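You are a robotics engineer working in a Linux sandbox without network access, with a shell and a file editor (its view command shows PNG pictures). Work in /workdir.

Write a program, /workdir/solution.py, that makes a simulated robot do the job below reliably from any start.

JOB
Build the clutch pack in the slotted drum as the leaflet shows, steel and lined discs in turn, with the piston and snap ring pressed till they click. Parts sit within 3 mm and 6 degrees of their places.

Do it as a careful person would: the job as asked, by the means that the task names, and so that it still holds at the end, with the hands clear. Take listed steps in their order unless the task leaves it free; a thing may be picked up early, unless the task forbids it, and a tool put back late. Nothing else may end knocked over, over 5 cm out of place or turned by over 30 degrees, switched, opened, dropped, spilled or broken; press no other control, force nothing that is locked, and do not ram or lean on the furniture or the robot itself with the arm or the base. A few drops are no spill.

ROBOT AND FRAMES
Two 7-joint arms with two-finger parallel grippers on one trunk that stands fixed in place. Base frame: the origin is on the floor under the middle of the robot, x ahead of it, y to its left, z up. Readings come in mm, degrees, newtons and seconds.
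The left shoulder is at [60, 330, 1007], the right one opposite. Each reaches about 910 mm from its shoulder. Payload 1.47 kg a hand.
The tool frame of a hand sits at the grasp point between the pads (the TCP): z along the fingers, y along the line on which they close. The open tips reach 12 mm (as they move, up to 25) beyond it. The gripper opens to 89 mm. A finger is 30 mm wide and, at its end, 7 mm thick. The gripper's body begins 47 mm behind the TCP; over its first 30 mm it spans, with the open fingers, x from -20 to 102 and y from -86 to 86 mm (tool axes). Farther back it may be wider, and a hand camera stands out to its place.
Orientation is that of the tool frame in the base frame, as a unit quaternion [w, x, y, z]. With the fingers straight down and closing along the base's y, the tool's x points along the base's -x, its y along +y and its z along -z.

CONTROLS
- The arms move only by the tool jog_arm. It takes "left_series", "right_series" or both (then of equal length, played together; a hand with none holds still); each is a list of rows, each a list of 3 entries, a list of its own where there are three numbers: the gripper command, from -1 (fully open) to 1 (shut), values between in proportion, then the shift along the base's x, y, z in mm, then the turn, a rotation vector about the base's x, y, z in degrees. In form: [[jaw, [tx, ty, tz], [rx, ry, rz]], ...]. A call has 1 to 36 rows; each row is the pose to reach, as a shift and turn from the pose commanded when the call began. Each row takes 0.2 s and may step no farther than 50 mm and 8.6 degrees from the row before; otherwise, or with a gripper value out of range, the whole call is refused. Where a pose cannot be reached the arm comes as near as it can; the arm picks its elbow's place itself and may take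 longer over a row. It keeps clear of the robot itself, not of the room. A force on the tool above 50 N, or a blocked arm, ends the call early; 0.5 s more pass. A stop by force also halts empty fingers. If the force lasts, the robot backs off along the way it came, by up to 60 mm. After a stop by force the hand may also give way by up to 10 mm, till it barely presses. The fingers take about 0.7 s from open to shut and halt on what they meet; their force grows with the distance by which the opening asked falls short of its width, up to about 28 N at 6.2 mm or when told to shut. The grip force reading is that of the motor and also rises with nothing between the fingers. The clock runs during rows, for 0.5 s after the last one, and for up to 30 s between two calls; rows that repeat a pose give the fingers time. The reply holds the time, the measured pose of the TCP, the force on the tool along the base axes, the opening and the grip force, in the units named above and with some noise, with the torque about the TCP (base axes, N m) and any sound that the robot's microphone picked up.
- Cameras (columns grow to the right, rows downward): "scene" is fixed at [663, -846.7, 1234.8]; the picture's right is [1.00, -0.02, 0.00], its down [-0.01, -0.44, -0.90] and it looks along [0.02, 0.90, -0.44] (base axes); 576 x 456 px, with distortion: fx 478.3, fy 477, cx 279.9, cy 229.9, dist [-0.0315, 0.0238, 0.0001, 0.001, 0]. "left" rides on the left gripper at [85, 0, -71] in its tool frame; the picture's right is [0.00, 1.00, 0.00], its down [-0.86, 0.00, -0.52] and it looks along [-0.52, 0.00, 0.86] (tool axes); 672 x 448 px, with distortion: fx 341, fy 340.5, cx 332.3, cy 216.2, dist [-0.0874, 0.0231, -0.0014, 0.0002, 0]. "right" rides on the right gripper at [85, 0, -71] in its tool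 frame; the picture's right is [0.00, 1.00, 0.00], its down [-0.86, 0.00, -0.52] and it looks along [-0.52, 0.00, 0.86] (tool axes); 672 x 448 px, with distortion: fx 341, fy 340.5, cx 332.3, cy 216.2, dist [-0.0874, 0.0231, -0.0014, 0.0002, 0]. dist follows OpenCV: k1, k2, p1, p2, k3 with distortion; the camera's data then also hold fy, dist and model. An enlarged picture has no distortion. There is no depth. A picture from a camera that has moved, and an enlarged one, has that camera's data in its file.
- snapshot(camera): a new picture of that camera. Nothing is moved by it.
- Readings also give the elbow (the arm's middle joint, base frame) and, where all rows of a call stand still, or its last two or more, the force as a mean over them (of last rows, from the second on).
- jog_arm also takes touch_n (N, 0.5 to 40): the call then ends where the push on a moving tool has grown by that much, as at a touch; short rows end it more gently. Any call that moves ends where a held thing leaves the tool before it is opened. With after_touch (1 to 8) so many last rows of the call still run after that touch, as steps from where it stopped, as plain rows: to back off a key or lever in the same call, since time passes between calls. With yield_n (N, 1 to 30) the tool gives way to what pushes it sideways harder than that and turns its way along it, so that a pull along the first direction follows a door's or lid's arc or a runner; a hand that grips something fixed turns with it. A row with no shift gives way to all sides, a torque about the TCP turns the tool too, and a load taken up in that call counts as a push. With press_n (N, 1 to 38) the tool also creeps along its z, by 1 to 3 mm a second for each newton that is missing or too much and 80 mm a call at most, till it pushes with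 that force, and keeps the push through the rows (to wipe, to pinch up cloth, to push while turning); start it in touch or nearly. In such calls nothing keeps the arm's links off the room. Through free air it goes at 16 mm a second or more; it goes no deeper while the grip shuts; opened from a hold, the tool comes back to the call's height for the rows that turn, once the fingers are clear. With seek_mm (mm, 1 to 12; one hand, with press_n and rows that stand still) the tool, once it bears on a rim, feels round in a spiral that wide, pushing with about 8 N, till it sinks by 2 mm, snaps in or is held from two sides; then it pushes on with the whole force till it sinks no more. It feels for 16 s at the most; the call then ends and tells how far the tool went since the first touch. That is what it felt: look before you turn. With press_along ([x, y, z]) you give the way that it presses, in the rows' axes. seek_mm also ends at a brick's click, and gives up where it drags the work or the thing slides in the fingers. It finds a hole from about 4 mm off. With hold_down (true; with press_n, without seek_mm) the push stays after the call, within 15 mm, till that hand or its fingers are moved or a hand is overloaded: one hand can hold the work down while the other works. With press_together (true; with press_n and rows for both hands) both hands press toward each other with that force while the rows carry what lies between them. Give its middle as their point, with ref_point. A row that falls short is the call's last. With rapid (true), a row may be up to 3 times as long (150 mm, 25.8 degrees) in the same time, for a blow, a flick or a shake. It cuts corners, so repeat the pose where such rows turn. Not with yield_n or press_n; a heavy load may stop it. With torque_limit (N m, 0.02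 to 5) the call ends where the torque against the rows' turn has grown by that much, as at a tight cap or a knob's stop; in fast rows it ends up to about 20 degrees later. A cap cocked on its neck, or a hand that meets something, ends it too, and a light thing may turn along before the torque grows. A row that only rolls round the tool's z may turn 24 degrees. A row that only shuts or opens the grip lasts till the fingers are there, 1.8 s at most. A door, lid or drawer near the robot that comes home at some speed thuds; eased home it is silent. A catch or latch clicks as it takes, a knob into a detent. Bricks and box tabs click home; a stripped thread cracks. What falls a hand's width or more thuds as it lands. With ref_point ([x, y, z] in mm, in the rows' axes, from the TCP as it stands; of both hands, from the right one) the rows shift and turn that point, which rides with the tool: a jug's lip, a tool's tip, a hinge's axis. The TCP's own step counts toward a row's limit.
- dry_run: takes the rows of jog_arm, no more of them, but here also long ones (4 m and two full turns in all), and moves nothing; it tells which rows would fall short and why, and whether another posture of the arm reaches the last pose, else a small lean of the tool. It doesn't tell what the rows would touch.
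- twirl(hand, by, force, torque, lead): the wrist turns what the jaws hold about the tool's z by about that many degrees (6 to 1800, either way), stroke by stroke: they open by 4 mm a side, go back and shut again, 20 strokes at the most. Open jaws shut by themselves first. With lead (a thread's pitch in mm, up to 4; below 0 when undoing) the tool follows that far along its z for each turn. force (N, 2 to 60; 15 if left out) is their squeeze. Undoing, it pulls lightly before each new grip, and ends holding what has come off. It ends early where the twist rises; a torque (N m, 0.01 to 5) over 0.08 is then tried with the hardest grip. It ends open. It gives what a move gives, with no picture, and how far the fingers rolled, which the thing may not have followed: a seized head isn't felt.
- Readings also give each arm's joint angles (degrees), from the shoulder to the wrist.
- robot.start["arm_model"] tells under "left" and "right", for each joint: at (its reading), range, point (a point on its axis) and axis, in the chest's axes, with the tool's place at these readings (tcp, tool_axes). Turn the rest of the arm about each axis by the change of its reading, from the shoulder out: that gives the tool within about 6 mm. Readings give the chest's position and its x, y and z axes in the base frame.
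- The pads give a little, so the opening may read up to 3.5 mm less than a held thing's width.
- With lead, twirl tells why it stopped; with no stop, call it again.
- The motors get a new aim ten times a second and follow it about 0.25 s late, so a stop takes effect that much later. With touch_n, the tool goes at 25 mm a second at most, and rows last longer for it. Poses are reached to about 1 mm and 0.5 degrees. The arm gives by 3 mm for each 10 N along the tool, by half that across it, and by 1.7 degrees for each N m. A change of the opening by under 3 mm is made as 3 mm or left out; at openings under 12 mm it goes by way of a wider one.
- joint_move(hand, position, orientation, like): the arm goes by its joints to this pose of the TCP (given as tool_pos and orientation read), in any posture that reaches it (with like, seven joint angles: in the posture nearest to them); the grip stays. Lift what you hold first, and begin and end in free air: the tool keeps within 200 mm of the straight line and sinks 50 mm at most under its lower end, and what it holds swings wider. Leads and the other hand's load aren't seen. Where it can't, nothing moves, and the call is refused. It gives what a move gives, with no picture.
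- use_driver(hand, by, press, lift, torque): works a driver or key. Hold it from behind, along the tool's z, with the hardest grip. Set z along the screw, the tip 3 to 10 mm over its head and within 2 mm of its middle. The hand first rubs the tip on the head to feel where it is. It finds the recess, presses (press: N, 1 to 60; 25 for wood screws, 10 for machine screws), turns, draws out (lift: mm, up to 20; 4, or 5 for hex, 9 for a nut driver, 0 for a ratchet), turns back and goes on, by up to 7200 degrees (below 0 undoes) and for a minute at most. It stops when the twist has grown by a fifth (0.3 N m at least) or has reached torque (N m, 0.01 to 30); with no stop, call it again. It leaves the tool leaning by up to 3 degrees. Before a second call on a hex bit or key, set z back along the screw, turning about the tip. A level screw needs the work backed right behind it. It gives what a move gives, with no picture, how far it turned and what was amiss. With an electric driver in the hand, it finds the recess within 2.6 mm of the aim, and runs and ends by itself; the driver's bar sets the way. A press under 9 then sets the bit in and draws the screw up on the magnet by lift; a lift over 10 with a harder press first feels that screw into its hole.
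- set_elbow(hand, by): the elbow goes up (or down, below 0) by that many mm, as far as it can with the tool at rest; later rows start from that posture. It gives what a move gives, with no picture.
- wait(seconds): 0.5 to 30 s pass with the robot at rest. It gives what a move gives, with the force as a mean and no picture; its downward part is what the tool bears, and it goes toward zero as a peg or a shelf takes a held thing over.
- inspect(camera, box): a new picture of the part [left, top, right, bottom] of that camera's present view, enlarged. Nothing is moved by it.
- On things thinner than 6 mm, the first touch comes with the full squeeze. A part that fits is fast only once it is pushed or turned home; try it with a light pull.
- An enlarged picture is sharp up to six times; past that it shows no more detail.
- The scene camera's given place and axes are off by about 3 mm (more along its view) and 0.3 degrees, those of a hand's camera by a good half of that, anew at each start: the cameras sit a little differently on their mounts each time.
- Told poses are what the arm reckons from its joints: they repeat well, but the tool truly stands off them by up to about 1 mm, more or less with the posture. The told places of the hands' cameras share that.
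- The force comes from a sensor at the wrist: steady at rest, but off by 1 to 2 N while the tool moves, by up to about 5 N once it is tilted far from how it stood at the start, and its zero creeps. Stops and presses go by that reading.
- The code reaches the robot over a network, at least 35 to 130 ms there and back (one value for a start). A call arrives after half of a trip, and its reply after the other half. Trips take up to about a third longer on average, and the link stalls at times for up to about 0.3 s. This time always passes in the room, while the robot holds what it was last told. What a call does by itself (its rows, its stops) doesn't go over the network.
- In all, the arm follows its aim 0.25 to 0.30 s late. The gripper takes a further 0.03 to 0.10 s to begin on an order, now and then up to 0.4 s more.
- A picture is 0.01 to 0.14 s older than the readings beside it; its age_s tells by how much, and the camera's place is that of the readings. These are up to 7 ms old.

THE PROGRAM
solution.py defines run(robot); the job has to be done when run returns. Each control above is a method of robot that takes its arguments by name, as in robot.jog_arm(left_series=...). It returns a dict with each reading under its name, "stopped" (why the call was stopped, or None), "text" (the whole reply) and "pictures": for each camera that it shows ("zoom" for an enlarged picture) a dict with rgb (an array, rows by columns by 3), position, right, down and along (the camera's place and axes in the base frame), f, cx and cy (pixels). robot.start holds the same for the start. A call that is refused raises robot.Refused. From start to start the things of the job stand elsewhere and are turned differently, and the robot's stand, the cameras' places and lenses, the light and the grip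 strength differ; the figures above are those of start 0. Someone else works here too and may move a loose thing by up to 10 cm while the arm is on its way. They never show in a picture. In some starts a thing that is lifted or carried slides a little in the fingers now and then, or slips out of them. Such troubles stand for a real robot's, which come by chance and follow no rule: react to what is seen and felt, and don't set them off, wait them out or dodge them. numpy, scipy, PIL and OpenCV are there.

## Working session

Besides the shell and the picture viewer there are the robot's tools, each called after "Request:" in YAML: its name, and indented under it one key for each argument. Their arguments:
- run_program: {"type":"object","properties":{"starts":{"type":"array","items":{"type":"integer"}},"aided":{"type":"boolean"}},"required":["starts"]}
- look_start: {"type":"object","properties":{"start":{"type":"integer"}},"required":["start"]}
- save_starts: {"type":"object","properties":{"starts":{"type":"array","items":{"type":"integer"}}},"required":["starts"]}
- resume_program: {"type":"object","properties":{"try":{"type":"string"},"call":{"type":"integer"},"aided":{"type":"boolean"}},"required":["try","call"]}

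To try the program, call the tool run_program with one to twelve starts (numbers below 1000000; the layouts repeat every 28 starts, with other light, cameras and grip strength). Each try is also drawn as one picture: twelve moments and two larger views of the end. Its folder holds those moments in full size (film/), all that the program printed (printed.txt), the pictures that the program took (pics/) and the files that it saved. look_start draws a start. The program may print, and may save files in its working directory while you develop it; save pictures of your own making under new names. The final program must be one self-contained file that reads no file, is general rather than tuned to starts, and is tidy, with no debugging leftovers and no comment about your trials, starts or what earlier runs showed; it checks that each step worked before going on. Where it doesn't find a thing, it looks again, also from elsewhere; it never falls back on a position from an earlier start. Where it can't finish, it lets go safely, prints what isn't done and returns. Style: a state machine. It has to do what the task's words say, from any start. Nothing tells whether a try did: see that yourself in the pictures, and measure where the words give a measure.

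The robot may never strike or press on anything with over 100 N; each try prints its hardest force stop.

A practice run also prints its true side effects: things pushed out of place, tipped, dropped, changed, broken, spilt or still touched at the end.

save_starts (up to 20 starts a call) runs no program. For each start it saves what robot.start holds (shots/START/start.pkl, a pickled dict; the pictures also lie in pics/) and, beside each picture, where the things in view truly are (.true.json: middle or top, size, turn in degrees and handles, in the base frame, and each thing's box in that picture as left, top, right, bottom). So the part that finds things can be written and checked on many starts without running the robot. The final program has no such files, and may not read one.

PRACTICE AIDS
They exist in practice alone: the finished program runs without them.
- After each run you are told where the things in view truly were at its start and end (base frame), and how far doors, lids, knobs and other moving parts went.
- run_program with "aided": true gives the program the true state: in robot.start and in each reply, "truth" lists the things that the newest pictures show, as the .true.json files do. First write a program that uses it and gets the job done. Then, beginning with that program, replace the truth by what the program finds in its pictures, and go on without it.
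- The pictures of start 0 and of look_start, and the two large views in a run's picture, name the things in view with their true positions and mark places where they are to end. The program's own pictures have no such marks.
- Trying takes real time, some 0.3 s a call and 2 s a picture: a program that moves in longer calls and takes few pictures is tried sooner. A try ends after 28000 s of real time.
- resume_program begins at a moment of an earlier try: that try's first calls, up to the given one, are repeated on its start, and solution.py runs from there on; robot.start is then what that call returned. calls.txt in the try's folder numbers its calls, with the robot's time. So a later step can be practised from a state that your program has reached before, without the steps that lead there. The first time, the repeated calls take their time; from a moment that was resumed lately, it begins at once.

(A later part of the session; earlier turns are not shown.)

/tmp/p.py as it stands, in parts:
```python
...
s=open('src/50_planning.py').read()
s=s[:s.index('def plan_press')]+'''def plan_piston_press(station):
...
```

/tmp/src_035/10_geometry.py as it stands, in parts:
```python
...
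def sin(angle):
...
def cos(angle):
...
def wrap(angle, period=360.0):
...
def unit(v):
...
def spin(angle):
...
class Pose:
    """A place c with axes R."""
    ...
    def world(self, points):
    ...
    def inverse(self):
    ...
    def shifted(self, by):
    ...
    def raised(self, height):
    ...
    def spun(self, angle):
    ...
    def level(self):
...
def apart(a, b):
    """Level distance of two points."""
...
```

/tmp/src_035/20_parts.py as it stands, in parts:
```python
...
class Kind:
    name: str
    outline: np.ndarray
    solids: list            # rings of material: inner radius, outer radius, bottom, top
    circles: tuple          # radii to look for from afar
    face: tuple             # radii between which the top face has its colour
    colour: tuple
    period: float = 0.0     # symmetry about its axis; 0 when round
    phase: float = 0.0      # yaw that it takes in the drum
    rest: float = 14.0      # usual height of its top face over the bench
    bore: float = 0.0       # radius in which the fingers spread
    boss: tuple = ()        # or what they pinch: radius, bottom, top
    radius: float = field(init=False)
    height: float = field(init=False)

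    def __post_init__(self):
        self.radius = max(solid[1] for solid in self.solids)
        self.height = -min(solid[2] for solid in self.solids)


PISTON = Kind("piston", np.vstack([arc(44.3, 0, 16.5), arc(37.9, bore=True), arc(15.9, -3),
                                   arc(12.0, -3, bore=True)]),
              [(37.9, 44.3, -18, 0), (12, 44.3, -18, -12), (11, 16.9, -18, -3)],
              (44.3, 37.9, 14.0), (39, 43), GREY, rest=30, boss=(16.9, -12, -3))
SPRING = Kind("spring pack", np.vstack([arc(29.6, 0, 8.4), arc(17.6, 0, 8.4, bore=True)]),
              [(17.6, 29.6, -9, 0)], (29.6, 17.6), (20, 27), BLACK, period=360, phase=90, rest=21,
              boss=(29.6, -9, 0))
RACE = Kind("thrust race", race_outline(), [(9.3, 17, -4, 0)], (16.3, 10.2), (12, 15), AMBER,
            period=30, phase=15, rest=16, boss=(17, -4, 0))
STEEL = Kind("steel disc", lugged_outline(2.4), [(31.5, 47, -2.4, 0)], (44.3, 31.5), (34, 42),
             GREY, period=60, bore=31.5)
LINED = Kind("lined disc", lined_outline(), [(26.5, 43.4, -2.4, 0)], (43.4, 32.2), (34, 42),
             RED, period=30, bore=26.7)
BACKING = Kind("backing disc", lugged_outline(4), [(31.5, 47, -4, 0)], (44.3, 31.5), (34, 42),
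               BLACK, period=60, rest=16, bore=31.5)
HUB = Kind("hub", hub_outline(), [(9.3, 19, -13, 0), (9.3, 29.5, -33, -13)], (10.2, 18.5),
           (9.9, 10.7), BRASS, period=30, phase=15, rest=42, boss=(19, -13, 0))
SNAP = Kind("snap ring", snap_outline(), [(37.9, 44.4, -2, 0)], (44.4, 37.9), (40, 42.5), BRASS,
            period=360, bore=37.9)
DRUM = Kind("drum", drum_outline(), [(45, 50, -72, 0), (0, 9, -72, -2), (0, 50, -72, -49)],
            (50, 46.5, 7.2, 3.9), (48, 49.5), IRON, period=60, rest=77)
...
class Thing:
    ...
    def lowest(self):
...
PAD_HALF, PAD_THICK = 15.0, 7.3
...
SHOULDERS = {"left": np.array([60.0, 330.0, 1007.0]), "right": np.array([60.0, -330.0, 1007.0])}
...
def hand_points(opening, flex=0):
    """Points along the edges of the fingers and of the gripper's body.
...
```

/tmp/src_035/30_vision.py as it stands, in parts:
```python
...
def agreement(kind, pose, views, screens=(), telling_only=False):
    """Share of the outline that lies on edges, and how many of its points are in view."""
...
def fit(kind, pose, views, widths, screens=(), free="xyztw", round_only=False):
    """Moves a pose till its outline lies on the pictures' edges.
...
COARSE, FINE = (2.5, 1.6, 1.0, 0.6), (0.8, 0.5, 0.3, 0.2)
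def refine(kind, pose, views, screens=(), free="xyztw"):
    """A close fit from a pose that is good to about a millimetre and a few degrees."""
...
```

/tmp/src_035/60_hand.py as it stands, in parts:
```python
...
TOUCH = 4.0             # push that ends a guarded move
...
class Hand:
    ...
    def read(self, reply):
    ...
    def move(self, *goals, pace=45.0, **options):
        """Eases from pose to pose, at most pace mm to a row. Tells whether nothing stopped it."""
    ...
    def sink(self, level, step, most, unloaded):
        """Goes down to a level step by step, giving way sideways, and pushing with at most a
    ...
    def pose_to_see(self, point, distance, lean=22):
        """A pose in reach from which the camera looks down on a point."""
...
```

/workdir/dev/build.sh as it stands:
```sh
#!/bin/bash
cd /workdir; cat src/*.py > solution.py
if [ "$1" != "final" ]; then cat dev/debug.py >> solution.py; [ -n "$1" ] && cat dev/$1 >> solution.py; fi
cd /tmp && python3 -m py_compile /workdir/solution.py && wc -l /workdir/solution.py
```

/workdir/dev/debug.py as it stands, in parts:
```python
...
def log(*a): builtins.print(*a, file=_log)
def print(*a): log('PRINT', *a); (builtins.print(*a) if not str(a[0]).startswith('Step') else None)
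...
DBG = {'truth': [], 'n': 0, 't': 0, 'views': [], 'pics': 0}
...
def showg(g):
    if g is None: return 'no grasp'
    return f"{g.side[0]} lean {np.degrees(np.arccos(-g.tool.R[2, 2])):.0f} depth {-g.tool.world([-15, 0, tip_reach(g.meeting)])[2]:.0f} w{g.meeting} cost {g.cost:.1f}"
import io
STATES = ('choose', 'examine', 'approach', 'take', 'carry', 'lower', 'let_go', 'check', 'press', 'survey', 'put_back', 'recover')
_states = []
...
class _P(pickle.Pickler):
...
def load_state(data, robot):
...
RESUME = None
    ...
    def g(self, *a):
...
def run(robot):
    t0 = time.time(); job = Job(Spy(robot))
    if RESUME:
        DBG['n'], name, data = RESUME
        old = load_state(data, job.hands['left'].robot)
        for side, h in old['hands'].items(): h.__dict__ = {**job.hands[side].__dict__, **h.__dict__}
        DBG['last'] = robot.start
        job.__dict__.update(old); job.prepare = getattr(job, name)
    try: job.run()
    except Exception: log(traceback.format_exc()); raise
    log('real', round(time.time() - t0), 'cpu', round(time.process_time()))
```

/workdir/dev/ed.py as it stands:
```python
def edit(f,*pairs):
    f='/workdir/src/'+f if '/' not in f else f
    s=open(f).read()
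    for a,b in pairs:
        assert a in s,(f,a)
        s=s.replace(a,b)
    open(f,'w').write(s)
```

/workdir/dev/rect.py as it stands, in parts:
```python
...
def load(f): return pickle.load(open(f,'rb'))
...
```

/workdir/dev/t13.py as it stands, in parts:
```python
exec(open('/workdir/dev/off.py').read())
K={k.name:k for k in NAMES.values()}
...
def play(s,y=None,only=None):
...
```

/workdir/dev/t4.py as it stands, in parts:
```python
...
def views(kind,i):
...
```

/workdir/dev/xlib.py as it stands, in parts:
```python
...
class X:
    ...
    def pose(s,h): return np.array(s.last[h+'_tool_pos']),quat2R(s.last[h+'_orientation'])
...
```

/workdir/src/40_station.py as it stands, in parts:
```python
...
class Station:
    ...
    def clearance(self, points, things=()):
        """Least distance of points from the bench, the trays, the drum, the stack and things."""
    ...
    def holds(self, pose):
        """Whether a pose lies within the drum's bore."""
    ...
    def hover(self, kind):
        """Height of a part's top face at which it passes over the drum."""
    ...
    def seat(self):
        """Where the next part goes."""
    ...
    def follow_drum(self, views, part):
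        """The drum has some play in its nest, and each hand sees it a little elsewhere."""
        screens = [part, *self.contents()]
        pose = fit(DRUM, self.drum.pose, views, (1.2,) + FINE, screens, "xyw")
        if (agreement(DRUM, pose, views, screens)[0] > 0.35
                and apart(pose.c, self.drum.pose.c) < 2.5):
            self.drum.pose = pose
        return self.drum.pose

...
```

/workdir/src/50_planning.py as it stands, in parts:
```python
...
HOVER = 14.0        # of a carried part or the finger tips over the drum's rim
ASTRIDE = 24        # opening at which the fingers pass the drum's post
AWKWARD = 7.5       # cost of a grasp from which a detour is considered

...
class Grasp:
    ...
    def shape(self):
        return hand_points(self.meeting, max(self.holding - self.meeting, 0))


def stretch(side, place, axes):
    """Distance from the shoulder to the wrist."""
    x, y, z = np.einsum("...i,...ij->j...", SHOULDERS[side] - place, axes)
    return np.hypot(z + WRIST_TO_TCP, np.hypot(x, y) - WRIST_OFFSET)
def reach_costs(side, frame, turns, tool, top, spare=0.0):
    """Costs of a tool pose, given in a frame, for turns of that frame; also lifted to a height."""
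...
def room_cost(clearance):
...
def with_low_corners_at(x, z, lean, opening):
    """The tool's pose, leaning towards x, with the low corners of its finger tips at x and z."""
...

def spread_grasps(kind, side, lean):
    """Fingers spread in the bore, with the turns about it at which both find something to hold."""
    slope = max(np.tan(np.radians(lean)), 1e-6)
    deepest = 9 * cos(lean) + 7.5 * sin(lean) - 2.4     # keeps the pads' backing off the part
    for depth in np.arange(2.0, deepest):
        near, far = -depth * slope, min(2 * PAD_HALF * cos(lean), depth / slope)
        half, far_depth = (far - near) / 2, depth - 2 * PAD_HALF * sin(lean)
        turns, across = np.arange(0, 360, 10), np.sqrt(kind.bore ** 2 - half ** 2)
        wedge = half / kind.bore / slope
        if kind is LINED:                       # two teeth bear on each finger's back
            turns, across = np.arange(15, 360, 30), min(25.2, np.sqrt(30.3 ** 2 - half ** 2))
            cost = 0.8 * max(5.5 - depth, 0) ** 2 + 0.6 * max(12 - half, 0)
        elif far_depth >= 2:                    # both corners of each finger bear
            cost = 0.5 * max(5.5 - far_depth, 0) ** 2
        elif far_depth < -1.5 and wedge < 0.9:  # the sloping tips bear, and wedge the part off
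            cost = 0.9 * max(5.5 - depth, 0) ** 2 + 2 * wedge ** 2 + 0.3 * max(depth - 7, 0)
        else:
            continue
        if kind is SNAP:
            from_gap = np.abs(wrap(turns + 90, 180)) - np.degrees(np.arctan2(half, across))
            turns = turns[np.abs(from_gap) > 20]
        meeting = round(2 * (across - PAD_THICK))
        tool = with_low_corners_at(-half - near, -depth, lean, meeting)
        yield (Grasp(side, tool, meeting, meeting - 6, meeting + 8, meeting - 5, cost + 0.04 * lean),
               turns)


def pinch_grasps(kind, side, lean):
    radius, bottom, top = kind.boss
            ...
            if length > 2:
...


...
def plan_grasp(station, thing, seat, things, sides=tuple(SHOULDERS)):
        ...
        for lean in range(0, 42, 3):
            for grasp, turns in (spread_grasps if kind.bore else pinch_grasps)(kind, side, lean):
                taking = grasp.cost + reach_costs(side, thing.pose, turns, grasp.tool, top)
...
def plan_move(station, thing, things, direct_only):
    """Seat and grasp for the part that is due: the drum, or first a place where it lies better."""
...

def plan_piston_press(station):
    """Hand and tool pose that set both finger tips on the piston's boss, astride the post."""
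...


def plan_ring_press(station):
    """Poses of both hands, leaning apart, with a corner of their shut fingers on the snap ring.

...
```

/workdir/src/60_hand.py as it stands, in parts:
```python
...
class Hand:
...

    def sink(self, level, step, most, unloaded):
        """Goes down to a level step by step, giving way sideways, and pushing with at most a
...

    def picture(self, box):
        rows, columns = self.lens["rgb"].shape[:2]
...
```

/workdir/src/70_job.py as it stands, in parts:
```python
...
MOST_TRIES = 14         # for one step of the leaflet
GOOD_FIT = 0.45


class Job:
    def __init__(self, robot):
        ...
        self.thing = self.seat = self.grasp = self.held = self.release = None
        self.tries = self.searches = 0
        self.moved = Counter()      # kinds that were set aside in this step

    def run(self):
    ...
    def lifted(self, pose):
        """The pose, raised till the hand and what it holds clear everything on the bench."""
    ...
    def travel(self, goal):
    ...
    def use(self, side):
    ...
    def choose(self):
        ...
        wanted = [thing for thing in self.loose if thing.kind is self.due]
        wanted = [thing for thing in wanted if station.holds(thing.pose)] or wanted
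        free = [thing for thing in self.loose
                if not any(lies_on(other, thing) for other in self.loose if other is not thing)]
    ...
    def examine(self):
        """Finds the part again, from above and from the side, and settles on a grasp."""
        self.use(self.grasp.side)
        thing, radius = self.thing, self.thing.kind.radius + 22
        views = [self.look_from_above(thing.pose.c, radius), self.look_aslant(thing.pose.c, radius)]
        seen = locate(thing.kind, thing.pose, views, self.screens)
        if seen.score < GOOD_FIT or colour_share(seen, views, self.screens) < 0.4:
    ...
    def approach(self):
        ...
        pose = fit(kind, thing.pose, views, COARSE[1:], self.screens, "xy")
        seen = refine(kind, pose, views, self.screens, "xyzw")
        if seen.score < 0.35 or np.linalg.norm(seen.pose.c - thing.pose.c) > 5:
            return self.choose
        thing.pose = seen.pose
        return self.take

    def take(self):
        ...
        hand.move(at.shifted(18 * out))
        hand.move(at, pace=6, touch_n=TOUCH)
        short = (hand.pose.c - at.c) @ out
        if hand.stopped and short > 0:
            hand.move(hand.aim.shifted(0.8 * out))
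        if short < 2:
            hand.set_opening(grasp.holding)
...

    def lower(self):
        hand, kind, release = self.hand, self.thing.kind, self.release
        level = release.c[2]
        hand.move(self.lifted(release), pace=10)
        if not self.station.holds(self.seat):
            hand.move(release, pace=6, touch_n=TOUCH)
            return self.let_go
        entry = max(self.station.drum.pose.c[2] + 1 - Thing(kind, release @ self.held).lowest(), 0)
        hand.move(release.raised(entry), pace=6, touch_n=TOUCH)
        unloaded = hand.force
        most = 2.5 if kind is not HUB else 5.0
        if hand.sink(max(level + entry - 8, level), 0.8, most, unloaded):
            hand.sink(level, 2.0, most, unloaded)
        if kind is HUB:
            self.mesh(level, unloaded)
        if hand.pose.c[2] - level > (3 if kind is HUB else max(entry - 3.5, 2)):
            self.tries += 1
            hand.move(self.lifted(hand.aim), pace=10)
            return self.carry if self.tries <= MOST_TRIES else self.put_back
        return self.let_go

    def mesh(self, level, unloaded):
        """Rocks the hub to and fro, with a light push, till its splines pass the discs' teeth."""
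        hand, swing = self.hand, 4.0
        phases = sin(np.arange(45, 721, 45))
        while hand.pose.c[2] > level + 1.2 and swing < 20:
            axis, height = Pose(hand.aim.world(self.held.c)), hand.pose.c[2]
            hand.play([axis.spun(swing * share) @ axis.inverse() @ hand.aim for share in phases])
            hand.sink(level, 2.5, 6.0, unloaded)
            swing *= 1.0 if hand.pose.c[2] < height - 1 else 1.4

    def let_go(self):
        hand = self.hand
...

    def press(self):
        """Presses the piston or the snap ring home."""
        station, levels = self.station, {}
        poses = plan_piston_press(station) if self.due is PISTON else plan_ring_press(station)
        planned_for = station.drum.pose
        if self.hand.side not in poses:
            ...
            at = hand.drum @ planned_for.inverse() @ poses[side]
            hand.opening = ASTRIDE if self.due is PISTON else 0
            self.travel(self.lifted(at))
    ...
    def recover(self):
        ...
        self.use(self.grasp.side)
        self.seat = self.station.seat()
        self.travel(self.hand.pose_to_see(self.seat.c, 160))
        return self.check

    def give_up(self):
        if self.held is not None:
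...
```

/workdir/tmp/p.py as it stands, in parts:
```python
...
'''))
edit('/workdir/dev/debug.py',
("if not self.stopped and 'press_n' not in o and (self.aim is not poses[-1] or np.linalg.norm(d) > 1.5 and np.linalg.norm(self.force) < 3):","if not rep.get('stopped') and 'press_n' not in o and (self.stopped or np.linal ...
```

View /workdir/start0/pics/000_scene.png

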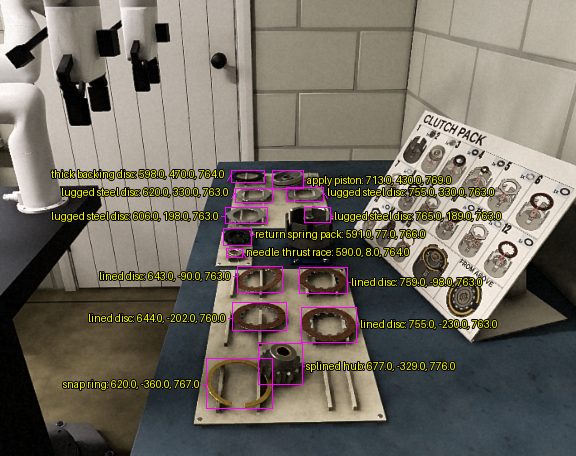

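```bash
cd /workdir && python3 dev/sum.py 037; grep -n "Step 12" runs/037_start34/log.txt; awk '/Step 12/{f=1} f' runs/037_start34/log.txt | cut -c1-150 | head -120
```

```text
037_start28 steps 14 off:thrust9/7#167[1,2,-2,2,0,-1] examine>choose#329 mesh24s aside:snap
037_start31 steps 14 NOTHELD:piston21/12#45 recover#47 survey#54 off:thrust9/7#193[1,-1,-2,-4,-2,0] off:hub12/12#558[-1,0,-1,-1,-1,4] mesh40s off:snap36/5#633[-2,-2,2,2,-1,1]
037_start32 steps 14 survey#427 aside:hub mesh19s
037_start33 steps 14 off:steel27/5#353[-1,0,3,0,0,0] survey#416 put_back#551 aside:hub mesh23s
037_start34 steps 14 SLID:thrust9/7#170[0,0,2,2,0,1] survey#433 mesh36s check>choose#621 mesh38s
037_start37 steps 14 put_back#132 aside:spring mesh9s
037_start38 steps 13 off:thrust21/7#169[0,2,-3,3,-1,0] off:steel33/5#213[-2,0,2,1,-1,0] put_back#543 aside:hub mesh39s check>choose#621 mesh38s NOTHELD:snap24/3#705 recover#707 survey#714 survey#732 survey#750 survey#768 give_up#786
037_start39 steps 13 aside:steel off:steel27/5#377[-1,0,3,0,0,0] approach>choose#517 survey#521 mesh9s NOTHELD:snap18/2#633 take>choose#641 NOTHELD:snap33/3#647 take>choose#655 examine>choose#661 NOTHELD:snap18/4#667 take>choose#675 survey#679 examine>choose#701 NOTHELD:snap21/3#708 take>choose#716 survey#720 survey#738 survey#756 survey#774 give_up#792
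037_start1009 steps 14 mesh12s NOTHELD:snap0/3#569 take>choose#577 examine>choose#582
037_start1010 steps 14 mesh29s
037_start1016 steps 14 aside:piston off:thrust3/5#184[1,0,-3,-2,-1,1] survey#449 aside:hub mesh38s NOTHELD:snap3/6#659 take>choose#667
037_start1020 steps 1 check>choose#151 survey#151 aside:hub survey#186 survey#204 survey#222 survey#240 give_up#258
318:PRINT Step 12: the backing disc is in.
PRINT Step 12: the backing disc is in.
#545 t=726 choose
#545 t=726 examine
    hub [ 745.7 -448.   795. ] t0.7 y-4.7 s0.50 TRUE [746.0, -447.0, 778.0] t0 y-140 err [-0.3 -0.8  0.5] r lean 9 depth 10 w38 cost 2.2 dir -5
#550 t=735 approach
    close hub [ 0.2  0.3 -0. ] -0.0  [-0.1 -0.5  0.5]
#552 t=738 take
   #554 r touch_n 742.1 -447.1 811.6 F 0.2 -0.2 0.2 w 46.4 g 0.0 
   #555 r 741.9 -447.4 811.5 F -0.2 -0.2 0.6 w 38.0 g 28.3 
    held [0.5 0.1 0.3] [-0.3 -0.8 -0.2] s0.70 tilt 1.3 yaw -4.8 TRUE [746.0, -447.0, 806.0] t0 y-140 err [1.  0.1 1.1]
#557 t=744 carry
    held [1.4 0.  0.9] [-0.9 -1.7 -0.2] s0.67 tilt 1.5 yaw 15.3 TRUE [744.0, -49.0, 857.0] t1 y-120 err [2.5 0.1 1. ]
    drum [745.3 -50.  826.6] y-89.8 moved [ 0.  0. -0.] s0.68 n161 TRUE [745.0, -50.0, 791.0] t0 y-90 e
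    drop 0.0 dir 15 to [740.8 -51.5 845.9]
#559 t=751 lower
   #561 r touch_n 741.3 -51.0 875.9 F 0.2 -0.2 -4.1 w 38.0 g 27.8 
   #566 r 741.2 -51.3 873.0 F 1.2 0.1 -3.2 w 38.0 g 27.7 
   #567 r 741.8 -50.9 872.4 F 1.6 -0.5 -2.2 w 38.0 g 28.3 
   #568 r 741.9 -50.6 872.1 F 0.2 -0.3 -4.2 w 38.0 g 28.0 
   #577 r 741.9 -51.0 860.2 F -0.3 -0.8 0.1 w 38.0 g 27.9 
    #577 ASTRAY False [0.3 0.5 2.9] [ 0.2 -0.3  0. ] stretch 635 [19.4, 59.0, 6.5, 47.0, -6.1, 66.5, 9.0] [320.0, -232.1, 1112.9] []
   #578 r 741.7 -51.1 860.2 F 2.4 0.6 2.5 w 38.0 g 27.4 
   #579 r 741.8 -51.2 860.1 F 0.4 -0.6 3.0 w 38.0 g 27.9 
#583 t=773 mesh
   #585 r 742.2 -51.1 859.9 F 1.1 -1.2 3.1 w 38.0 g 27.8 
   #587 r 742.3 -51.2 859.9 F 0.4 -0.6 3.4 w 38.0 g 28.2 
   #591 r 742.3 -51.4 854.8 F 0.0 0.1 -3.9 w 38.0 g 27.5 
   #595 r 742.4 -51.3 847.4 F -1.0 -0.5 -1.0 w 38.0 g 28.4 
   #596 r 742.3 -51.3 847.3 F -2.1 -1.0 2.3 w 38.0 g 28.0 
   #597 r 742.2 -51.5 847.3 F 0.5 0.6 2.4 w 38.0 g 27.8 
   #598 r 742.3 -51.4 847.3 F -1.2 -0.4 3.7 w 38.0 g 28.3 
   #599 r 742.2 -51.5 847.3 F 0.6 0.7 3.1 w 38.0 g 28.2 
   #600 r 742.2 -51.4 847.3 F -0.2 -0.7 3.5 w 38.0 g 27.7 
   #603 r 741.5 -51.4 847.3 F -0.7 -0.3 4.3 w 38.0 g 28.0 
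   #606 r 741.3 -51.5 847.3 F 2.7 0.4 2.9 w 38.0 g 28.1 
   #607 r 741.5 -51.4 847.3 F 0.1 -0.1 3.9 w 38.0 g 27.1 
   #609 r 741.4 -51.2 846.8 F 0.1 -0.8 3.0 w 37.2 g 26.3 
   #610 r 741.3 -51.3 846.8 F 3.2 1.0 2.2 w 37.2 g 26.3 
   #611 r 741.4 -51.3 846.8 F 0.7 -0.5 3.1 w 37.2 g 26.5 
#613 t=809 let_go
   #614 r 741.3 -51.3 846.8 F 0.4 -0.5 0.1 w 42.8 g 0.0 
    #614 ASTRAY False [-0.3  1.1  2.9] [-0.1 -0.6 -0.1] stretch 633 [19.7, 58.9, 5.7, 49.3, -5.8, 64.2, 9.3] [320.1, -230.9, 1113.8] []
#615 t=812 check
   #616 r 741.6 -51.3 867.2 F 0.3 -0.3 -0.1 w 88.4 g 0.1 
    drum [745.1 -50.4 826.6] y-88.4 moved [-0.2 -0.4 -0. ] s0.62 n637 TRUE [744.0, -50.0, 791.0] t0 y-84 e
    seen hub [744.9 -50.3 830.9] t0.8 y-64.1 s0.66 [-0.2  0.1  0.3] TRUE [744.0, -50.0, 814.0] t0 y-109 err [ 0.9 -0.5  0.4]
#621 t=817 choose
#621 t=817 examine
    hub [745.1 -50.2 830.9] t0.3 y-67.6 s0.66 TRUE [744.0, -50.0, 814.0] t0 y-109 err [ 1.1 -0.3  0.4] r lean 12 depth 10 w38 cost 2.6 dir 22
#625 t=822 approach
    close hub [-0.2  0.2  0.4] 1.6  [ 0.9 -0.1  0.8]
#627 t=826 take
   #629 r touch_n 747.8 -47.8 848.6 F 0.2 -0.4 0.1 w 46.0 g 0.1 
   #630 r 748.1 -48.3 848.9 F 1.6 -2.1 0.2 w 38.0 g 27.2 
    held [0.  0.3 0.2] [1.5 1.1 0. ] s0.61 tilt 1.9 yaw -65.9 TRUE [744.0, -51.0, 844.0] t1 y-109 err [1.5 1.1 1.2]
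#633 t=833 carry
    held [-0.4  0.3  0. ] [1.5 1.5 0. ] s0.61 tilt 0.6 yaw -73.1 TRUE [744.0, -51.0, 856.0] t1 y-116 err [1.5 0.3 1.2]
    drum [745.1 -50.3 826.6] y-88.3 moved [ 0.   0.1 -0. ] s0.61 n165 TRUE [744.0, -50.0, 791.0] t0 y-84 e
    drop 0.0 dir 17 to [748.3 -49.4 847.1]
#636 t=836 lower
   #638 r touch_n 748.6 -49.9 876.7 F 0.2 -0.4 -4.1 w 38.0 g 27.8 
   #641 r 748.8 -49.4 874.6 F 0.8 0.2 -3.7 w 38.0 g 27.6 
   #642 r 748.6 -49.1 874.3 F 0.0 0.1 -3.4 w 38.0 g 27.7 
   #643 r 748.6 -48.7 873.9 F 0.3 0.8 -2.4 w 38.0 g 27.3 
   #644 r 748.7 -48.3 873.5 F 0.0 1.0 -1.7 w 38.0 g 27.5 
   #645 r 748.5 -48.1 873.0 F 1.1 2.0 -1.4 w 38.0 g 26.9 
   #646 r 748.5 -48.0 868.4 F 0.9 2.0 -5.0 w 38.0 g 27.6 
   #647 r 748.8 -48.2 869.5 F 0.0 0.5 -4.2 w 38.0 g 27.9 
   #648 r 748.4 -47.6 867.4 F 0.1 -0.5 -3.9 w 38.0 g 27.7 
   #649 r 748.6 -47.6 865.4 F -0.4 -0.9 -2.8 w 38.0 g 27.9 
   #650 r 748.6 -47.7 865.3 F -1.0 -1.1 0.2 w 38.0 g 27.8 
   #651 r 748.6 -47.7 865.2 F -0.1 -0.8 1.3 w 38.0 g 27.5 
   #652 r 748.6 -47.6 865.2 F 0.3 -0.7 1.9 w 38.0 g 27.7 
#655 t=852 mesh
   #657 r 748.4 -47.7 859.6 F 0.1 -0.3 -3.9 w 38.0 g 28.2 
   #658 r 748.5 -47.9 858.6 F -0.7 -0.5 -2.1 w 38.0 g 27.5 
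   #659 r 748.5 -47.9 856.1 F 0.4 -1.1 -1.1 w 38.0 g 27.5 
   #660 r 748.6 -48.1 855.8 F -0.5 -1.0 0.9 w 38.0 g 27.6 
   #661 r 748.2 -48.3 855.8 F 3.0 -0.4 1.9 w 38.0 g 27.7 
   #662 r 748.3 -48.3 855.7 F -0.1 -1.2 2.8 w 38.0 g 27.7 
   #664 r 748.3 -48.3 855.6 F 2.6 0.3 1.5 w 38.0 g 28.0 
   #665 r 748.3 -48.2 855.5 F 0.3 -0.8 2.3 w 38.0 g 28.1 
   #668 r 748.6 -48.3 850.2 F -0.8 -0.5 -4.3 w 38.0 g 27.9 
   #669 r 748.7 -48.3 848.9 F -0.7 -0.2 -2.5 w 38.0 g 27.9 
   #670 r 748.4 -48.3 848.9 F 1.9 -0.5 1.5 w 38.0 g 28.2 
   #671 r 748.5 -48.3 848.9 F 0.8 -0.6 3.0 w 38.0 g 27.9 
   #678 r 748.7 -48.1 848.8 F 0.1 -0.8 3.3 w 38.0 g 27.5 
   #683 r 749.2 -47.9 848.3 F 1.4 0.0 2.8 w 37.6 g 26.6 
   #685 r 749.4 -47.8 848.3 F -1.0 -1.2 3.3 w 37.6 g 26.7 
   #687 r 749.3 -47.9 848.3 F 0.8 -0.3 3.3 w 37.6 g 27.2 
#687 t=890 let_go
   #688 r 749.2 -47.9 848.3 F 0.3 -0.3 0.1 w 43.2 g 0.0 
    #688 ASTRAY False [0.1 0.1 2.4] [-0.1 -0.3  0.2] stretch 629 [21.1, 58.0, 3.9, 51.6, -7.0, 60.1, 8.8] [316.0, -227.1, 1118.1] []
#689 t=893 check
   #690 r 749.3 -47.9 867.6 F 0.3 -0.3 0.0 w 88.4 g 0.0 
    drum [745.2 -50.3 826.6] y-86.1 moved [0.1 0.  0. ] s0.65 n632 TRUE [745.0, -50.0, 791.0] t0 y-83 e
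    seen hub [745.1 -50.3 831.2] t0.4 y-68.9 s0.64 [-0.1  0.   0.6] TRUE [744.0, -50.0, 814.0] t0 y-110 err [ 1.1 -0.3  0.7]
#693 t=896 step_done
PRINT Step 13: the hub is in.
#693 t=896 choose
#693 t=896 examine
    snap r [ 618.9 -468.5  764.5] t2.5 y-84.1 s0.69 TRUE [619.0, -468.0, 763.0] t0 y-84 err [-0.1 -0.6  0.5] r lean 27 depth 5 w60 cost 3.2 dir -24
#697 t=902 approach
    close snap [-0.1  0.5  1.8] 0.7  [-0.2 -0.1  2.3]
#699 t=906 take
   #701 r touch_n 618.7 -467.7 786.6 F 0.3 -0.4 0.2 w 53.6 g 0.0 
   #702 r 618.6 -467.7 786.4 F 0.2 -0.4 -0.2 w 67.2 g 0.0 
    held [-0.5 -0.7  0.5] [-0.3  1.6  0. ] s0.74 tilt 1.6 yaw -83.4 TRUE [618.0, -467.0, 792.0] t0 y-84 err [ 0.3 -0.9  1.4]
#704 t=911 carry
    held [-0.5 -0.3  0.2] [-1.1  1.4 -0.9] s0.88 tilt 0.7 yaw -86.7 TRUE [745.0, -50.0, 843.0] t1 y-87 err [ 0.8 -0.7  1.2]
    drum [744.7 -50.6 826.6] y-86.3 moved [-0.5 -0.3  0. ] s0.77 n124 TRUE [745.0, -50.0, 791.0] t0 y-83 e
    drop 7.0 dir -25 to [744.9 -50.7 849. ]
#706 t=918 lower
#708 t=920 let_go
   #709 r 745.7 -50.4 849.6 F 0.4 -0.3 0.1 w 54.8 g 0.0 
#710 t=923 check
   #711 r 745.5 -50.8 867.4 F 0.5 -0.2 -0.1 w 88.8 g 0.0 
    drum [745.2 -50.4 826.6] y-86.0 moved [0.4 0.1 0. ] s0.58 n609 TRUE [745.0, -50.0, 791.0] t0 y-83 e
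    seen snap r [745.4 -50.  825.1] t2.2 y-85.7 s0.76 [0.3 0.4 3.4] TRUE [745.0, -49.0, 823.0] t0 y-86 err [ 0.4 -1.1  1.1]
#714 t=927 press
```

```bash
cd /workdir && cat > dev/hubz.py <<'E'
import glob,re,sys,numpy as np
for f in sorted(sum([glob.glob(f'/workdir/runs/{r}_*/log.txt') for r in sys.argv[1:]],[])):
    st='';zs=[];on=False
    for l in open(f):
        m=re.match(r'#(\d+) t=(\d+) (\w+)',l)
        if m: st=m[3]
        if 'Step 12' in l: on=True
        if 'Step 13' in l: on=False
        if not on: continue
        m=re.match(r'    drop (\S+) dir (\S+) to \[(.*?)\]',l)
        if m: to=np.array(m[3].split(),float); zs=[]
        m=re.match(r'   #\d+ (\w) (\S+) (\S+) (\S+) F (\S+) (\S+) (\S+)',l)
        if m and st in('lower','mesh') and float(m[7])>0:
            z=round(float(m[4])-to[2],1)
            if not zs or abs(zs[-1]-z)>.35: zs.append(z)
        if m and st=='let_go': end=round(float(m[4])-to[2],1)
        m=re.match(r'    drum.*y(\S+) moved.* y(\S+) e',l)
        if m: dy=m[1],m[2]
        m=re.match(r'    seen hub.*s[\d.]+ \[(.*?)\] TRUE (.*) err',l)
        if m: print(f.split('/')[-2],zs,'end',end,'seen',m[1],m[2].split(',')[-1],dy)
E
python3 dev/hubz.py 036 037
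```

```text
036_start1 [np.float64(4.3), np.float64(3.8), np.float64(0.7)] end 0.6 seen -0.3  0.1 -0.5  814.0] t0 y56 ('-92.4', '-92')
036_start10 [np.float64(18.3), np.float64(17.7), np.float64(11.6), np.float64(8.8), np.float64(1.2)] end 1.3 seen  0.1 -0.   0.2  814.0] t0 y1 ('-89.4', '-89')
036_start11 [np.float64(19.3), np.float64(18.6), np.float64(18.2), np.float64(8.8), np.float64(8.2), np.float64(4.3), np.float64(3.9), np.float64(1.0)] end 1.2 seen  0.3 -1.   0.3  814.0] t0 y150 ('-89.5', '-89')
036_start12 [np.float64(9.2), np.float64(0.6)] end 0.6 seen  0.  -0.3 -0.2  814.0] t0 y-59 ('-90.5', '-90')
036_start13 [np.float64(8.3), np.float64(3.2), np.float64(0.4)] end 0.5 seen -0.2  0.2 -0.3  814.0] t0 y116 ('-92.5', '-93')
036_start2 [np.float64(1.0)] end 1.0 seen  0.1 -0.3  0.   814.0] t0 y-149 ('-89.8', '-90')
036_start3 [np.float64(14.1), np.float64(13.7), np.float64(13.3), np.float64(5.8), np.float64(3.8), np.float64(0.9)] end 0.9 seen -0.1  0.1  0.6  814.0] t0 y-87 ('-89.8', '-90')
036_start5 [np.float64(13.2), np.float64(12.8), np.float64(1.0)] end 1.0 seen -0.2 -0.1  0.3  814.0] t0 y-89 ('-89.9', '-90')
036_start7 [np.float64(14.0), np.float64(13.4), np.float64(4.7), np.float64(4.3), np.float64(1.6), np.float64(1.2)] end 1.1 seen -0.1 -0.2  0.   814.0] t0 y149 ('-90.2', '-91')
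036_start8 [np.float64(1.0)] end 0.9 seen -0.2  0.  -0.   814.0] t0 y30 ('-90.2', '-91')
037_start1009 [np.float64(9.0), np.float64(0.7)] end 0.7 seen -0.1  0.2  0.2  814.0] t0 y60 ('-90.0', '-90')
037_start1010 [np.float64(12.6), np.float64(8.5), np.float64(3.8), np.float64(0.9)] end 0.9 seen -0.2 -0.2 -0.4  814.0] t0 y-154 ('-93.5', '-93')
037_start1016 [np.float64(18.5), np.float64(17.5), np.float64(14.7), np.float64(13.8), np.float64(12.8), np.float64(9.1), np.float64(0.9)] end 1.1 seen  0.3 -0.1  0.1  814.0] t0 y31 ('-93.5', '-93')
037_start28 [np.float64(13.9), np.float64(12.9), np.float64(1.0)] end 1.0 seen -0.1 -0.1  0.2  814.0] t0 y60 ('-89.6', '-90')
037_start31 [np.float64(18.7), np.float64(17.9), np.float64(10.8), np.float64(8.3), np.float64(4.3), np.float64(0.6)] end 0.6 seen  0.3  0.  -0.1  814.0] t0 y-90 ('-89.8', '-90')
037_start32 [np.float64(3.8), np.float64(3.4), np.float64(0.5)] end 0.6 seen  0.1 -0.1 -0.3  814.0] t0 y-144 ('-86.6', '-87')
037_start33 [np.float64(18.4), np.float64(4.1), np.float64(3.7), np.float64(0.8)] end 1.0 seen  0.1 -0.   0.1  814.0] t0 y-56 ('-89.0', '-89')
037_start34 [np.float64(14.3), np.float64(1.4), np.float64(0.9)] end 0.9 seen -0.2  0.1  0.3  814.0] t0 y-109 ('-88.4', '-84')
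037_start34 [np.float64(18.2), np.float64(8.7), np.float64(1.8), np.float64(1.2)] end 1.2 seen -0.1  0.   0.6  814.0] t0 y-110 ('-86.1', '-83')
037_start37 [np.float64(13.7)] end -0.3 seen  0.2  0.1 -0.6  814.0] t0 y60 ('-90.4', '-90')
037_start38 [np.float64(18.8), np.float64(18.0), np.float64(17.4), np.float64(8.8), np.float64(1.3)] end 0.9 seen -0.1  0.2  0.3  814.0] t0 y-9 ('-91.3', '-96')
037_start38 [np.float64(18.9), np.float64(13.8), np.float64(9.2), np.float64(2.2), np.float64(1.8), np.float64(1.0)] end 0.8 seen -0.1 -0.   0.1  814.0] t0 y-11 ('-93.7', '-96')
037_start39 [np.float64(4.5), np.float64(1.6), np.float64(1.2)] end 1.3 seen -0.3  0.2 -0.1  814.0] t0 y149 ('-91.2', '-91')
```

```bash
cd /workdir && cp -r src /tmp/src_037 && cat > /tmp/e1.py <<'E'
import sys; sys.path.insert(0,'/workdir/dev')
from ed import edit
s=open('/workdir/src/50_planning.py').read()
a=s.index('def spread_grasps'); b=s.index('def pinch_grasps')
s=s[:a]+'''def bore_grasps(kind, side, lean):
    """Grasps with a finger in the bore, and the turns about it at which the fingers find a hold.

    The other finger spreads against the opposite side, or it pinches the band from outside.
    """
    slope = max(np.tan(np.radians(lean)), 1e-6)
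    deepest = 9 * cos(lean) + 7.5 * sin(lean) - 2.4     # keeps the pads' backing off the part
    for depth in np.arange(1.0, deepest):
        near, far = -depth * slope, min(2 * PAD_HALF * cos(lean), depth / slope)
        half, far_depth = (far - near) / 2, depth - 2 * PAD_HALF * sin(lean)
        turns, across = np.arange(0, 360, 10), np.sqrt(kind.bore ** 2 - half ** 2)
        wedge = half / kind.bore / slope
        if kind is LINED:                       # two teeth bear on the finger
            turns, across = np.arange(15, 360, 30), 25.2
            cost = 0.8 * max(5.5 - depth, 0) ** 2 + 0.6 * max(12 - half, 0)
        elif far_depth >= 1:                    # both corners of the finger bear
            cost = 0.5 * max(5.5 - far_depth, 0) ** 2
        elif far_depth < -1.5 and wedge < 0.9:  # the sloping tip bears, and wedges the part off
            cost = 0.9 * max(5.5 - depth, 0) ** 2 + 2 * wedge ** 2 + 0.3 * max(depth - 7, 0)
        else:
            continue
        if kind is not SNAP and depth > 2:      # the ring is too thin to stay on spread fingers
            meeting = round(2 * (across - PAD_THICK))
            tool = with_low_corners_at(-half - near, -depth, lean, meeting)
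            yield Grasp(side, tool, meeting, meeting - 6, meeting + 8, meeting - 5,
                        cost + 0.04 * lean), turns
        outside = -kind.outline[:, 0].min()
        meeting = round(outside - across)
        tool = with_low_corners_at(-half - near, -depth, lean, meeting)
        for sign in (1, -1):
            usable = (np.abs(wrap(turns + 90 * sign)) > 45 if kind is SNAP      # clear of the gap
                      else (turns % 60 == 30) | (kind is LINED))                # on a lug
            yield Grasp(side, tool.shifted([0, sign * (outside + across) / 2, 0]), meeting,
                        meeting + 9, 0, meeting + 9,
                        0.4 * cost + 0.04 * lean + 6 * (kind is not SNAP)), turns[usable]


'''+s[b:]
a=s.index('def plan_piston_press'); b=s.index('def plan_ring_press')
s=s[:a]+'''def plan_touch(station, thing):
    """Hand and tool pose that set both finger tips on a thing in the drum, astride the post."""
    radius, z = thing.kind.tread
    opening, turns = round(2 * radius), np.arange(0, 360, 10)
    least, best = np.inf, {}
    for side, lean in product(SHOULDERS, range(15, 42, 3)):
        tool = with_low_corners_at(0, z, lean, opening)
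        costs = 0.05 * lean + reach_costs(side, thing.pose, turns, tool, station.hover(thing.kind))
        for angle, cost in zip(turns, costs):
            if cost < least:
                at = thing.pose.spun(angle) @ tool
                cost += room_cost(station.clearance(at.raised(1).world(hand_points(opening))))
                if cost < least:
                    least, best = cost, {side: at}
    return best


'''+s[b:]
s=s.replace('(spread_grasps if kind.bore else pinch_grasps)','(bore_grasps if kind.bore else pinch_grasps)')
s=s.replace("ASTRIDE = 24        # opening at which the fingers pass the drum's post\n","")
s=s.replace('''        return hand_points(self.meeting, max(self.holding - self.meeting, 0))
''','''        return hand_points(self.meeting, max(self.holding - self.meeting, 0))

    def depth(self):
        """How far the fingers reach under the part's top face."""
        return -self.tool.world(self.shape())[:, 2].min()
''')
open('/workdir/src/50_planning.py','w').write(s)

edit('20_parts.py',
("    radius: float = field(init=False)\n","    tread: tuple = ()       # where finger tips can stand on it: least radius, height\n    radius: float = field(init=False)\n"),
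("GREY, rest=30, boss=(16.9, -12, -3))","GREY, rest=30, boss=(16.9, -12, -3), tread=(12, -3))"),
("boss=(29.6, -9, 0))","boss=(29.6, -9, 0), tread=(19, 0))"),
("boss=(17, -4, 0))","boss=(17, -4, 0), tread=(12, 0))"),
("GREY, period=60, bore=31.5)","GREY, period=60, bore=31.5, tread=(29, 0))"),
("RED, period=30, bore=26.7)","RED, period=30, bore=26.7, tread=(29, 0))"),
("rest=16, bore=31.5)","rest=16, bore=31.5, tread=(29, 0))"),
("rest=42, boss=(19, -13, 0))","rest=42, boss=(19, -13, 0), tread=(12, 0))"),
("period=360, bore=37.9)","period=360, bore=37.9, tread=(35, 0))"),
)

s=open('/workdir/src/60_hand.py').read()
a=s.index('    def sink'); b=s.index('    def picture')
s=s[:a]+'''    def sink(self, goal, step, most, unloaded):
        """Goes down to a place step by step, pushing with at most a force, and giving way to what
        it meets at the side. unloaded is the force reading in free air."""
        pauses = 0
        while self.pose.c[2] > goal[2] + 0.4 and pauses < 5:
            push = self.force - unloaded
            sideways = np.linalg.norm(push[:2])
            if sideways > (0.7 if push[2] > 1.3 else 1.4):
                give = unit(push[:2]) * min(0.2 + 0.15 * sideways, 0.9)
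            else:
                give = np.clip((goal - self.aim.c)[:2], -0.15, 0.15) * (push[2] < 1.3)
            strain = max(push[2], 0.7 * sideways) / most
            down = min(step * max(1 - strain ** 2, 0), self.pose.c[2] - goal[2])
            pauses = pauses + 1 if strain > 0.85 else 0
            if not self.play([self.aim.shifted([*give, -down])]):
                break
        return self.pose.c[2] < goal[2] + 0.8

'''+s[b:]
open('/workdir/src/60_hand.py','w').write(s)

edit('40_station.py',
('''        pose = fit(DRUM, self.drum.pose, views, (1.2,) + FINE, screens, "xyw")
        if (agreement(DRUM, pose, views, screens)[0] > 0.35
                and apart(pose.c, self.drum.pose.c) < 2.5):
            self.drum.pose = pose
''','''        seen = refine(DRUM, self.drum.pose, views, screens, "xyw")
        for angle in (-4, 4) if len(views) > 1 else ():
            other = refine(DRUM, seen.pose.spun(angle), views, screens, "xyw")
            seen = other if other.score > seen.score + 0.02 else seen
        if seen.score > 0.35 and apart(seen.pose.c, self.drum.pose.c) < 2.5:
            self.drum.pose = seen.pose
'''))

s=open('/workdir/src/70_job.py').read()
a=s.index('    def lower'); b=s.index('    def let_go')
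s=s[:a]+'''    def lower(self):
        hand, kind, release = self.hand, self.thing.kind, self.release
        hand.move(self.lifted(release), pace=10)
        if not self.station.holds(self.seat):
            hand.move(release, pace=6, touch_n=TOUCH)
            return self.let_go
        entry = max(self.station.drum.pose.c[2] + 1 - Thing(kind, release @ self.held).lowest(), 0)
        hand.move(release.raised(entry), pace=6, touch_n=TOUCH)
        unloaded = hand.force
        most = 5.0 if kind is HUB else 2.5
        if hand.sink(release.raised(max(entry - 8, 0)).c, 0.8, most, unloaded):
            hand.sink(release.c, 2.0, most, unloaded)
        if kind is HUB:
            self.mesh(unloaded)
        if hand.pose.c[2] - release.c[2] > (MESHED if kind is HUB else max(entry - 3.5, 2)):
            self.tries += 1
            hand.move(self.lifted(hand.aim), pace=10)
            return self.carry if self.tries <= MOST_TRIES else self.put_back
        return self.let_go

    def mesh(self, unloaded):
        """Rocks the hub to and fro, with a light push, till its splines pass the discs' teeth."""
        hand, goal, stalls = self.hand, self.release.c, 0
        while hand.pose.c[2] > goal[2] + MESHED and stalls < 10:
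            axis, height = Pose(hand.aim.world(self.held.c)), hand.pose.c[2]
            angles = min(3.5 + stalls, 8) * sin(np.arange(45, 721, 45))
            hand.play([axis.spun(angle) @ axis.inverse() @ hand.aim for angle in angles])
            hand.sink(goal, 2.5, 5.0, unloaded)
            stalls = 0 if hand.pose.c[2] < height - 1 else stalls + 1

'''+s[b:]
open('/workdir/src/70_job.py','w').write(s)
edit('70_job.py',
("GOOD_FIT = 0.45\n","GOOD_FIT = 0.45\nMESHED = 2.6            # a hub that stands less high than this has passed the lowest lined disc\n"),
('''        seen = refine(kind, pose, views, self.screens, "xyzw")
        if seen.score < 0.35 or np.linalg.norm(seen.pose.c - thing.pose.c) > 5:
            return self.choose
        thing.pose = seen.pose
''','''        seen = refine(kind, pose, views, self.screens, "xyzw")
        if seen.score < 0.35 or np.linalg.norm(seen.pose.c - thing.pose.c) > 5:
            return self.choose
        ray = seen.pose.c - views[0].eye        # one view tells the way to it, but not how far
        thing.pose = seen.pose.shifted(ray * (thing.pose.c - seen.pose.c)[2] / ray[2])
'''),
('''        hand.move(at, pace=6, touch_n=TOUCH)
        short = (hand.pose.c - at.c) @ out
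        if hand.stopped and short > 0:
            hand.move(hand.aim.shifted(0.8 * out))
''','''        hand.move(at.shifted(min(grasp.depth() - 3.5, 0) * out), pace=6, touch_n=TOUCH)
        short = (hand.pose.c - at.c) @ out
        if hand.stopped and short > 0:
            hand.move(hand.aim.shifted(0.8 * out))
'''),
('''            self.searches = 0
            return self.survey
        thing.pose, bearable''','''            self.searches = 0
            return self.recover if self.station.holds(thing.pose) else self.survey
        thing.pose, bearable'''),
('''        wanted = [thing for thing in wanted if station.holds(thing.pose)] or wanted
''','''        for self.thing in (thing for thing in wanted if station.holds(thing.pose)):
            self.seat, self.grasp = plan_move(station, self.thing, self.others, True)
            lies_low = self.thing.pose.c[2] < station.seat().c[2] + 8
            return self.nudge if not self.grasp or lies_low and self.tries % 3 == 2 else self.examine
'''),
('''    def press(self):
        """Presses the piston or the snap ring home."""
        station, levels = self.station, {}
        poses = plan_piston_press(station) if self.due is PISTON else plan_ring_press(station)
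''','''    def nudge(self):
        """Slides a part that lies amiss in the drum onto its seat, under two finger tips."""
        station, thing = self.station, self.thing
        off = station.seat().inverse() @ thing.pose
        angle = -wrap(off.yaw, thing.kind.period) if thing.kind.outline[:, 7].any() else 0
        slide = Pose([*station.seat().c[:2], thing.pose.c[2]], spin(np.clip(angle, -15, 15)))
        for side, at in plan_touch(station, Thing(thing.kind, thing.pose.level())).items():
            self.use(side)
            hand = self.hand
            hand.opening = 2 * thing.kind.tread[0]
            self.travel(self.lifted(at))
            hand.move(at.raised(-2), pace=6, touch_n=3)
            slid = slide @ Pose(-thing.pose.c) @ hand.aim
            hand.move(slid.raised(-2), slid.raised(-2 - min(off.c[2], 3)), pace=1, touch_n=6)
            hand.move(self.lifted(hand.aim), pace=12)
        return self.recover

    def press(self):
        """Presses the piston or the snap ring home."""
        station, levels = self.station, {}
        poses = (plan_touch(station, Thing(PISTON, station.seat())) if self.due is PISTON
                 else plan_ring_press(station))
'''),
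("hand.opening = ASTRIDE if self.due is PISTON else 0","hand.opening = 2 * PISTON.tread[0] if self.due is PISTON else 0"),
('''        self.use(self.grasp.side)
        self.seat = self.station.seat()
        self.travel(self.hand.pose_to_see(self.seat.c, 160))
''','''        self.seat = self.station.seat()
        self.use(self.hand.side if self.hand else
                 min(SHOULDERS, key=lambda side: apart(SHOULDERS[side], self.seat.c)))
        self.travel(self.hand.pose_to_see(self.seat.c, 160))
'''),
)
edit('/workdir/dev/debug.py',("'put_back', 'recover')","'put_back', 'recover', 'nudge')"),
("w{g.meeting} cost","w{g.meeting}{' band' if g.holding == 0 and abs(g.tool.c[0]) + abs(g.tool.c[1]) > 28 else ''} cost"))
E
python3 /tmp/e1.py && bash dev/build.sh && cat > /tmp/t.py <<'E'
exec(open('/workdir/dev/t13.py').read())
for s in (0,1,2,3,5,9,11): play(s,only=[SNAP,STEEL,BACKING])
for run,call in (('037_start38',714),('037_start39',626),('037_start1020',151)):
    S=pickle.load(open(f'/workdir/runs/{run}/states.pkl','rb'))
    print(run,[(a,b) for a,b,_ in S if call-25<=a<=call+25])
E
python3 /tmp/t.py
```

```text
1633 /workdir/solution.pyTraceback (most recent call last):
  File "/tmp/t.py", line 2, in <module>
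    for s in (0,1,2,3,5,9,11): play(s,only=[SNAP,STEEL,BACKING])
                               ~~~~^^^^^^^^^^^^^^^^^^^^^^^^^^^^^
  File "<string>", line 17, in play
  File "<string>", line 5, in scene
IndexError: list index out of range
```

```bash
cd /workdir && cat > /tmp/t.py <<'E'
exec(open('/workdir/dev/t13.py').read())
print(list(S))
for r in list(S)[:9]: play(int(r.split('start')[1]),only=[SNAP,STEEL,BACKING])
for run,call in (('037_start38',714),('037_start39',626),('037_start1020',151)):
    S=pickle.load(open(f'/workdir/runs/{run}/states.pkl','rb'))
    print(run,[(a,b) for a,b,_ in S if call-25<=a<=call+25])
E
python3 /tmp/t.py
```

```text
['/workdir/runs/010_start1', '/workdir/runs/010_start10', '/workdir/runs/010_start11', '/workdir/runs/010_start12', '/workdir/runs/010_start13', '/workdir/runs/010_start2', '/workdir/runs/010_start3', '/workdir/runs/010_start4', '/workdir/runs/010_start5', '/workdir/runs/010_start6', '/workdir/runs/010_start7', '/workdir/runs/010_start9', '/workdir/runs/009_start8']
1|y49 6s|ste l27 d5 h3 c2|ste l27 d5 h6 c3|ste l27 d5 h6 c3|ste l27 d5 h6 c3|bac l30 d5 h4 c3|sna r18 d4 h12 c6
10|y-50 7s|ste l30 d5 h3 c3|ste l27 d5 h6 c3|ste l27 d5 h6 c3|ste l27 d5 h6 c3|bac l27 d5 h4 c3|sna r30 d5 h7 c3
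11|y-50 5s|ste l27 d5 h3 c2|ste l27 d5 h6 c3|ste l27 d5 h6 c3|ste l27 d5 h6 c3|bac l27 d5 h4 c2|sna r21 d5 h12 c5
12|y-50 7s|ste l27 d5 h3 c2|ste l27 d5 h6 c3|ste l27 d5 h6 c3|ste l27 d5 h6 c3|bac l36 d5 h4 c3|sna r24 d5 h6 c3
13|y-50 7s|ste l27 d5 h3 c2|ste r27 d5 h6 c3|ste l27 d5 h6 c3|ste l27 d5 h6 c3|bac l27 d5 h4 c2|sna r24 d5 h6 c3
2|y-49 8s|ste l30 d5 h3 c2|ste l27 d5 h6 c3|ste l27 d5 h6 c3|ste l27 d5 h6 c3|bac l27 d5 h4 c2|sna r24 d5 h6 c3
3|y-50 5s|ste l27 d5 h3 c3|ste l27 d5 h6 c3|ste l27 d5 h6 c3|ste l27 d5 h6 c3|bac l27 d5 h4 c2|sna r18 d5 h12 c5
4|y-50 6s|ste l27 d5 h3 c3|ste l27 d5 h6 c3|ste l30 d5 h6 c3|ste l27 d5 h6 c3|bac l27 d5 h4 c2|sna r24 d5 h6 c3
5|y1 8s|ste l27 d5 h3 c3|ste l27 d5 h6 c3|ste l27 d5 h6 c3|ste l27 d5 h6 c3|bac l27 d5 h4 c2|sna r24 d5 h6 c3
037_start38 [(690, 'check'), (694, 'choose'), (694, 'examine'), (698, 'approach'), (700, 'take'), (705, 'carry'), (707, 'recover'), (708, 'check'), (714, 'survey'), (732, 'choose'), (732, 'survey')]
037_start39 [(621, 'let_go'), (623, 'check'), (627, 'choose'), (627, 'examine'), (631, 'approach'), (633, 'take'), (641, 'choose'), (641, 'examine'), (645, 'approach'), (647, 'take')]
037_start1020 [(128, 'carry'), (130, 'lower'), (143, 'let_go'), (145, 'check'), (151, 'choose'), (151, 'survey'), (169, 'choose'), (169, 'examine'), (173, 'approach'), (175, 'take')]
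```

```bash
cd /workdir && cat > dev/resume.py <<'E'
"""resume.py RUN:CALL[:state] ... [extra.py]"""
import sys,pickle,subprocess
out=[];extra=''
for a in sys.argv[1:]:
    if a.endswith('.py'): extra=open('/workdir/dev/'+a).read(); continue
    run,call,*name=a.split(':')
    S=pickle.load(open(f'/workdir/runs/{run}/states.pkl','rb'))
    out.append([s for s in S if s[0]==int(call) and (not name or s[1]==name[0])][0]); print(out[-1][:2])
open('/workdir/dev/_r.py','w').write(f'RESUME = {out!r}\n'+extra)
subprocess.run(['bash','/workdir/dev/build.sh','_r.py'])
E
python3 - <<'E'
import sys; sys.path.insert(0,'/workdir/dev')
from ed import edit
edit('/workdir/dev/debug.py',("        DBG['n'], name, data = RESUME\n","        DBG['n'], name, data = min(RESUME, key=lambda r: sum(np.linalg.norm(h.pose.c - job.hands[s].pose.c) + np.abs(h.force - job.hands[s].force).sum() for s, h in load_state(r[2], None)['hands'].items()))\n"))
E
python3 dev/resume.py 037_start38:694:choose 037_start39:627:choose 037_start1020:151:choose 037_start38:714:survey
```

```text
1634 /workdir/solution.py
(694, 'choose')
(627, 'choose')
(151, 'choose')
(714, 'survey')
```

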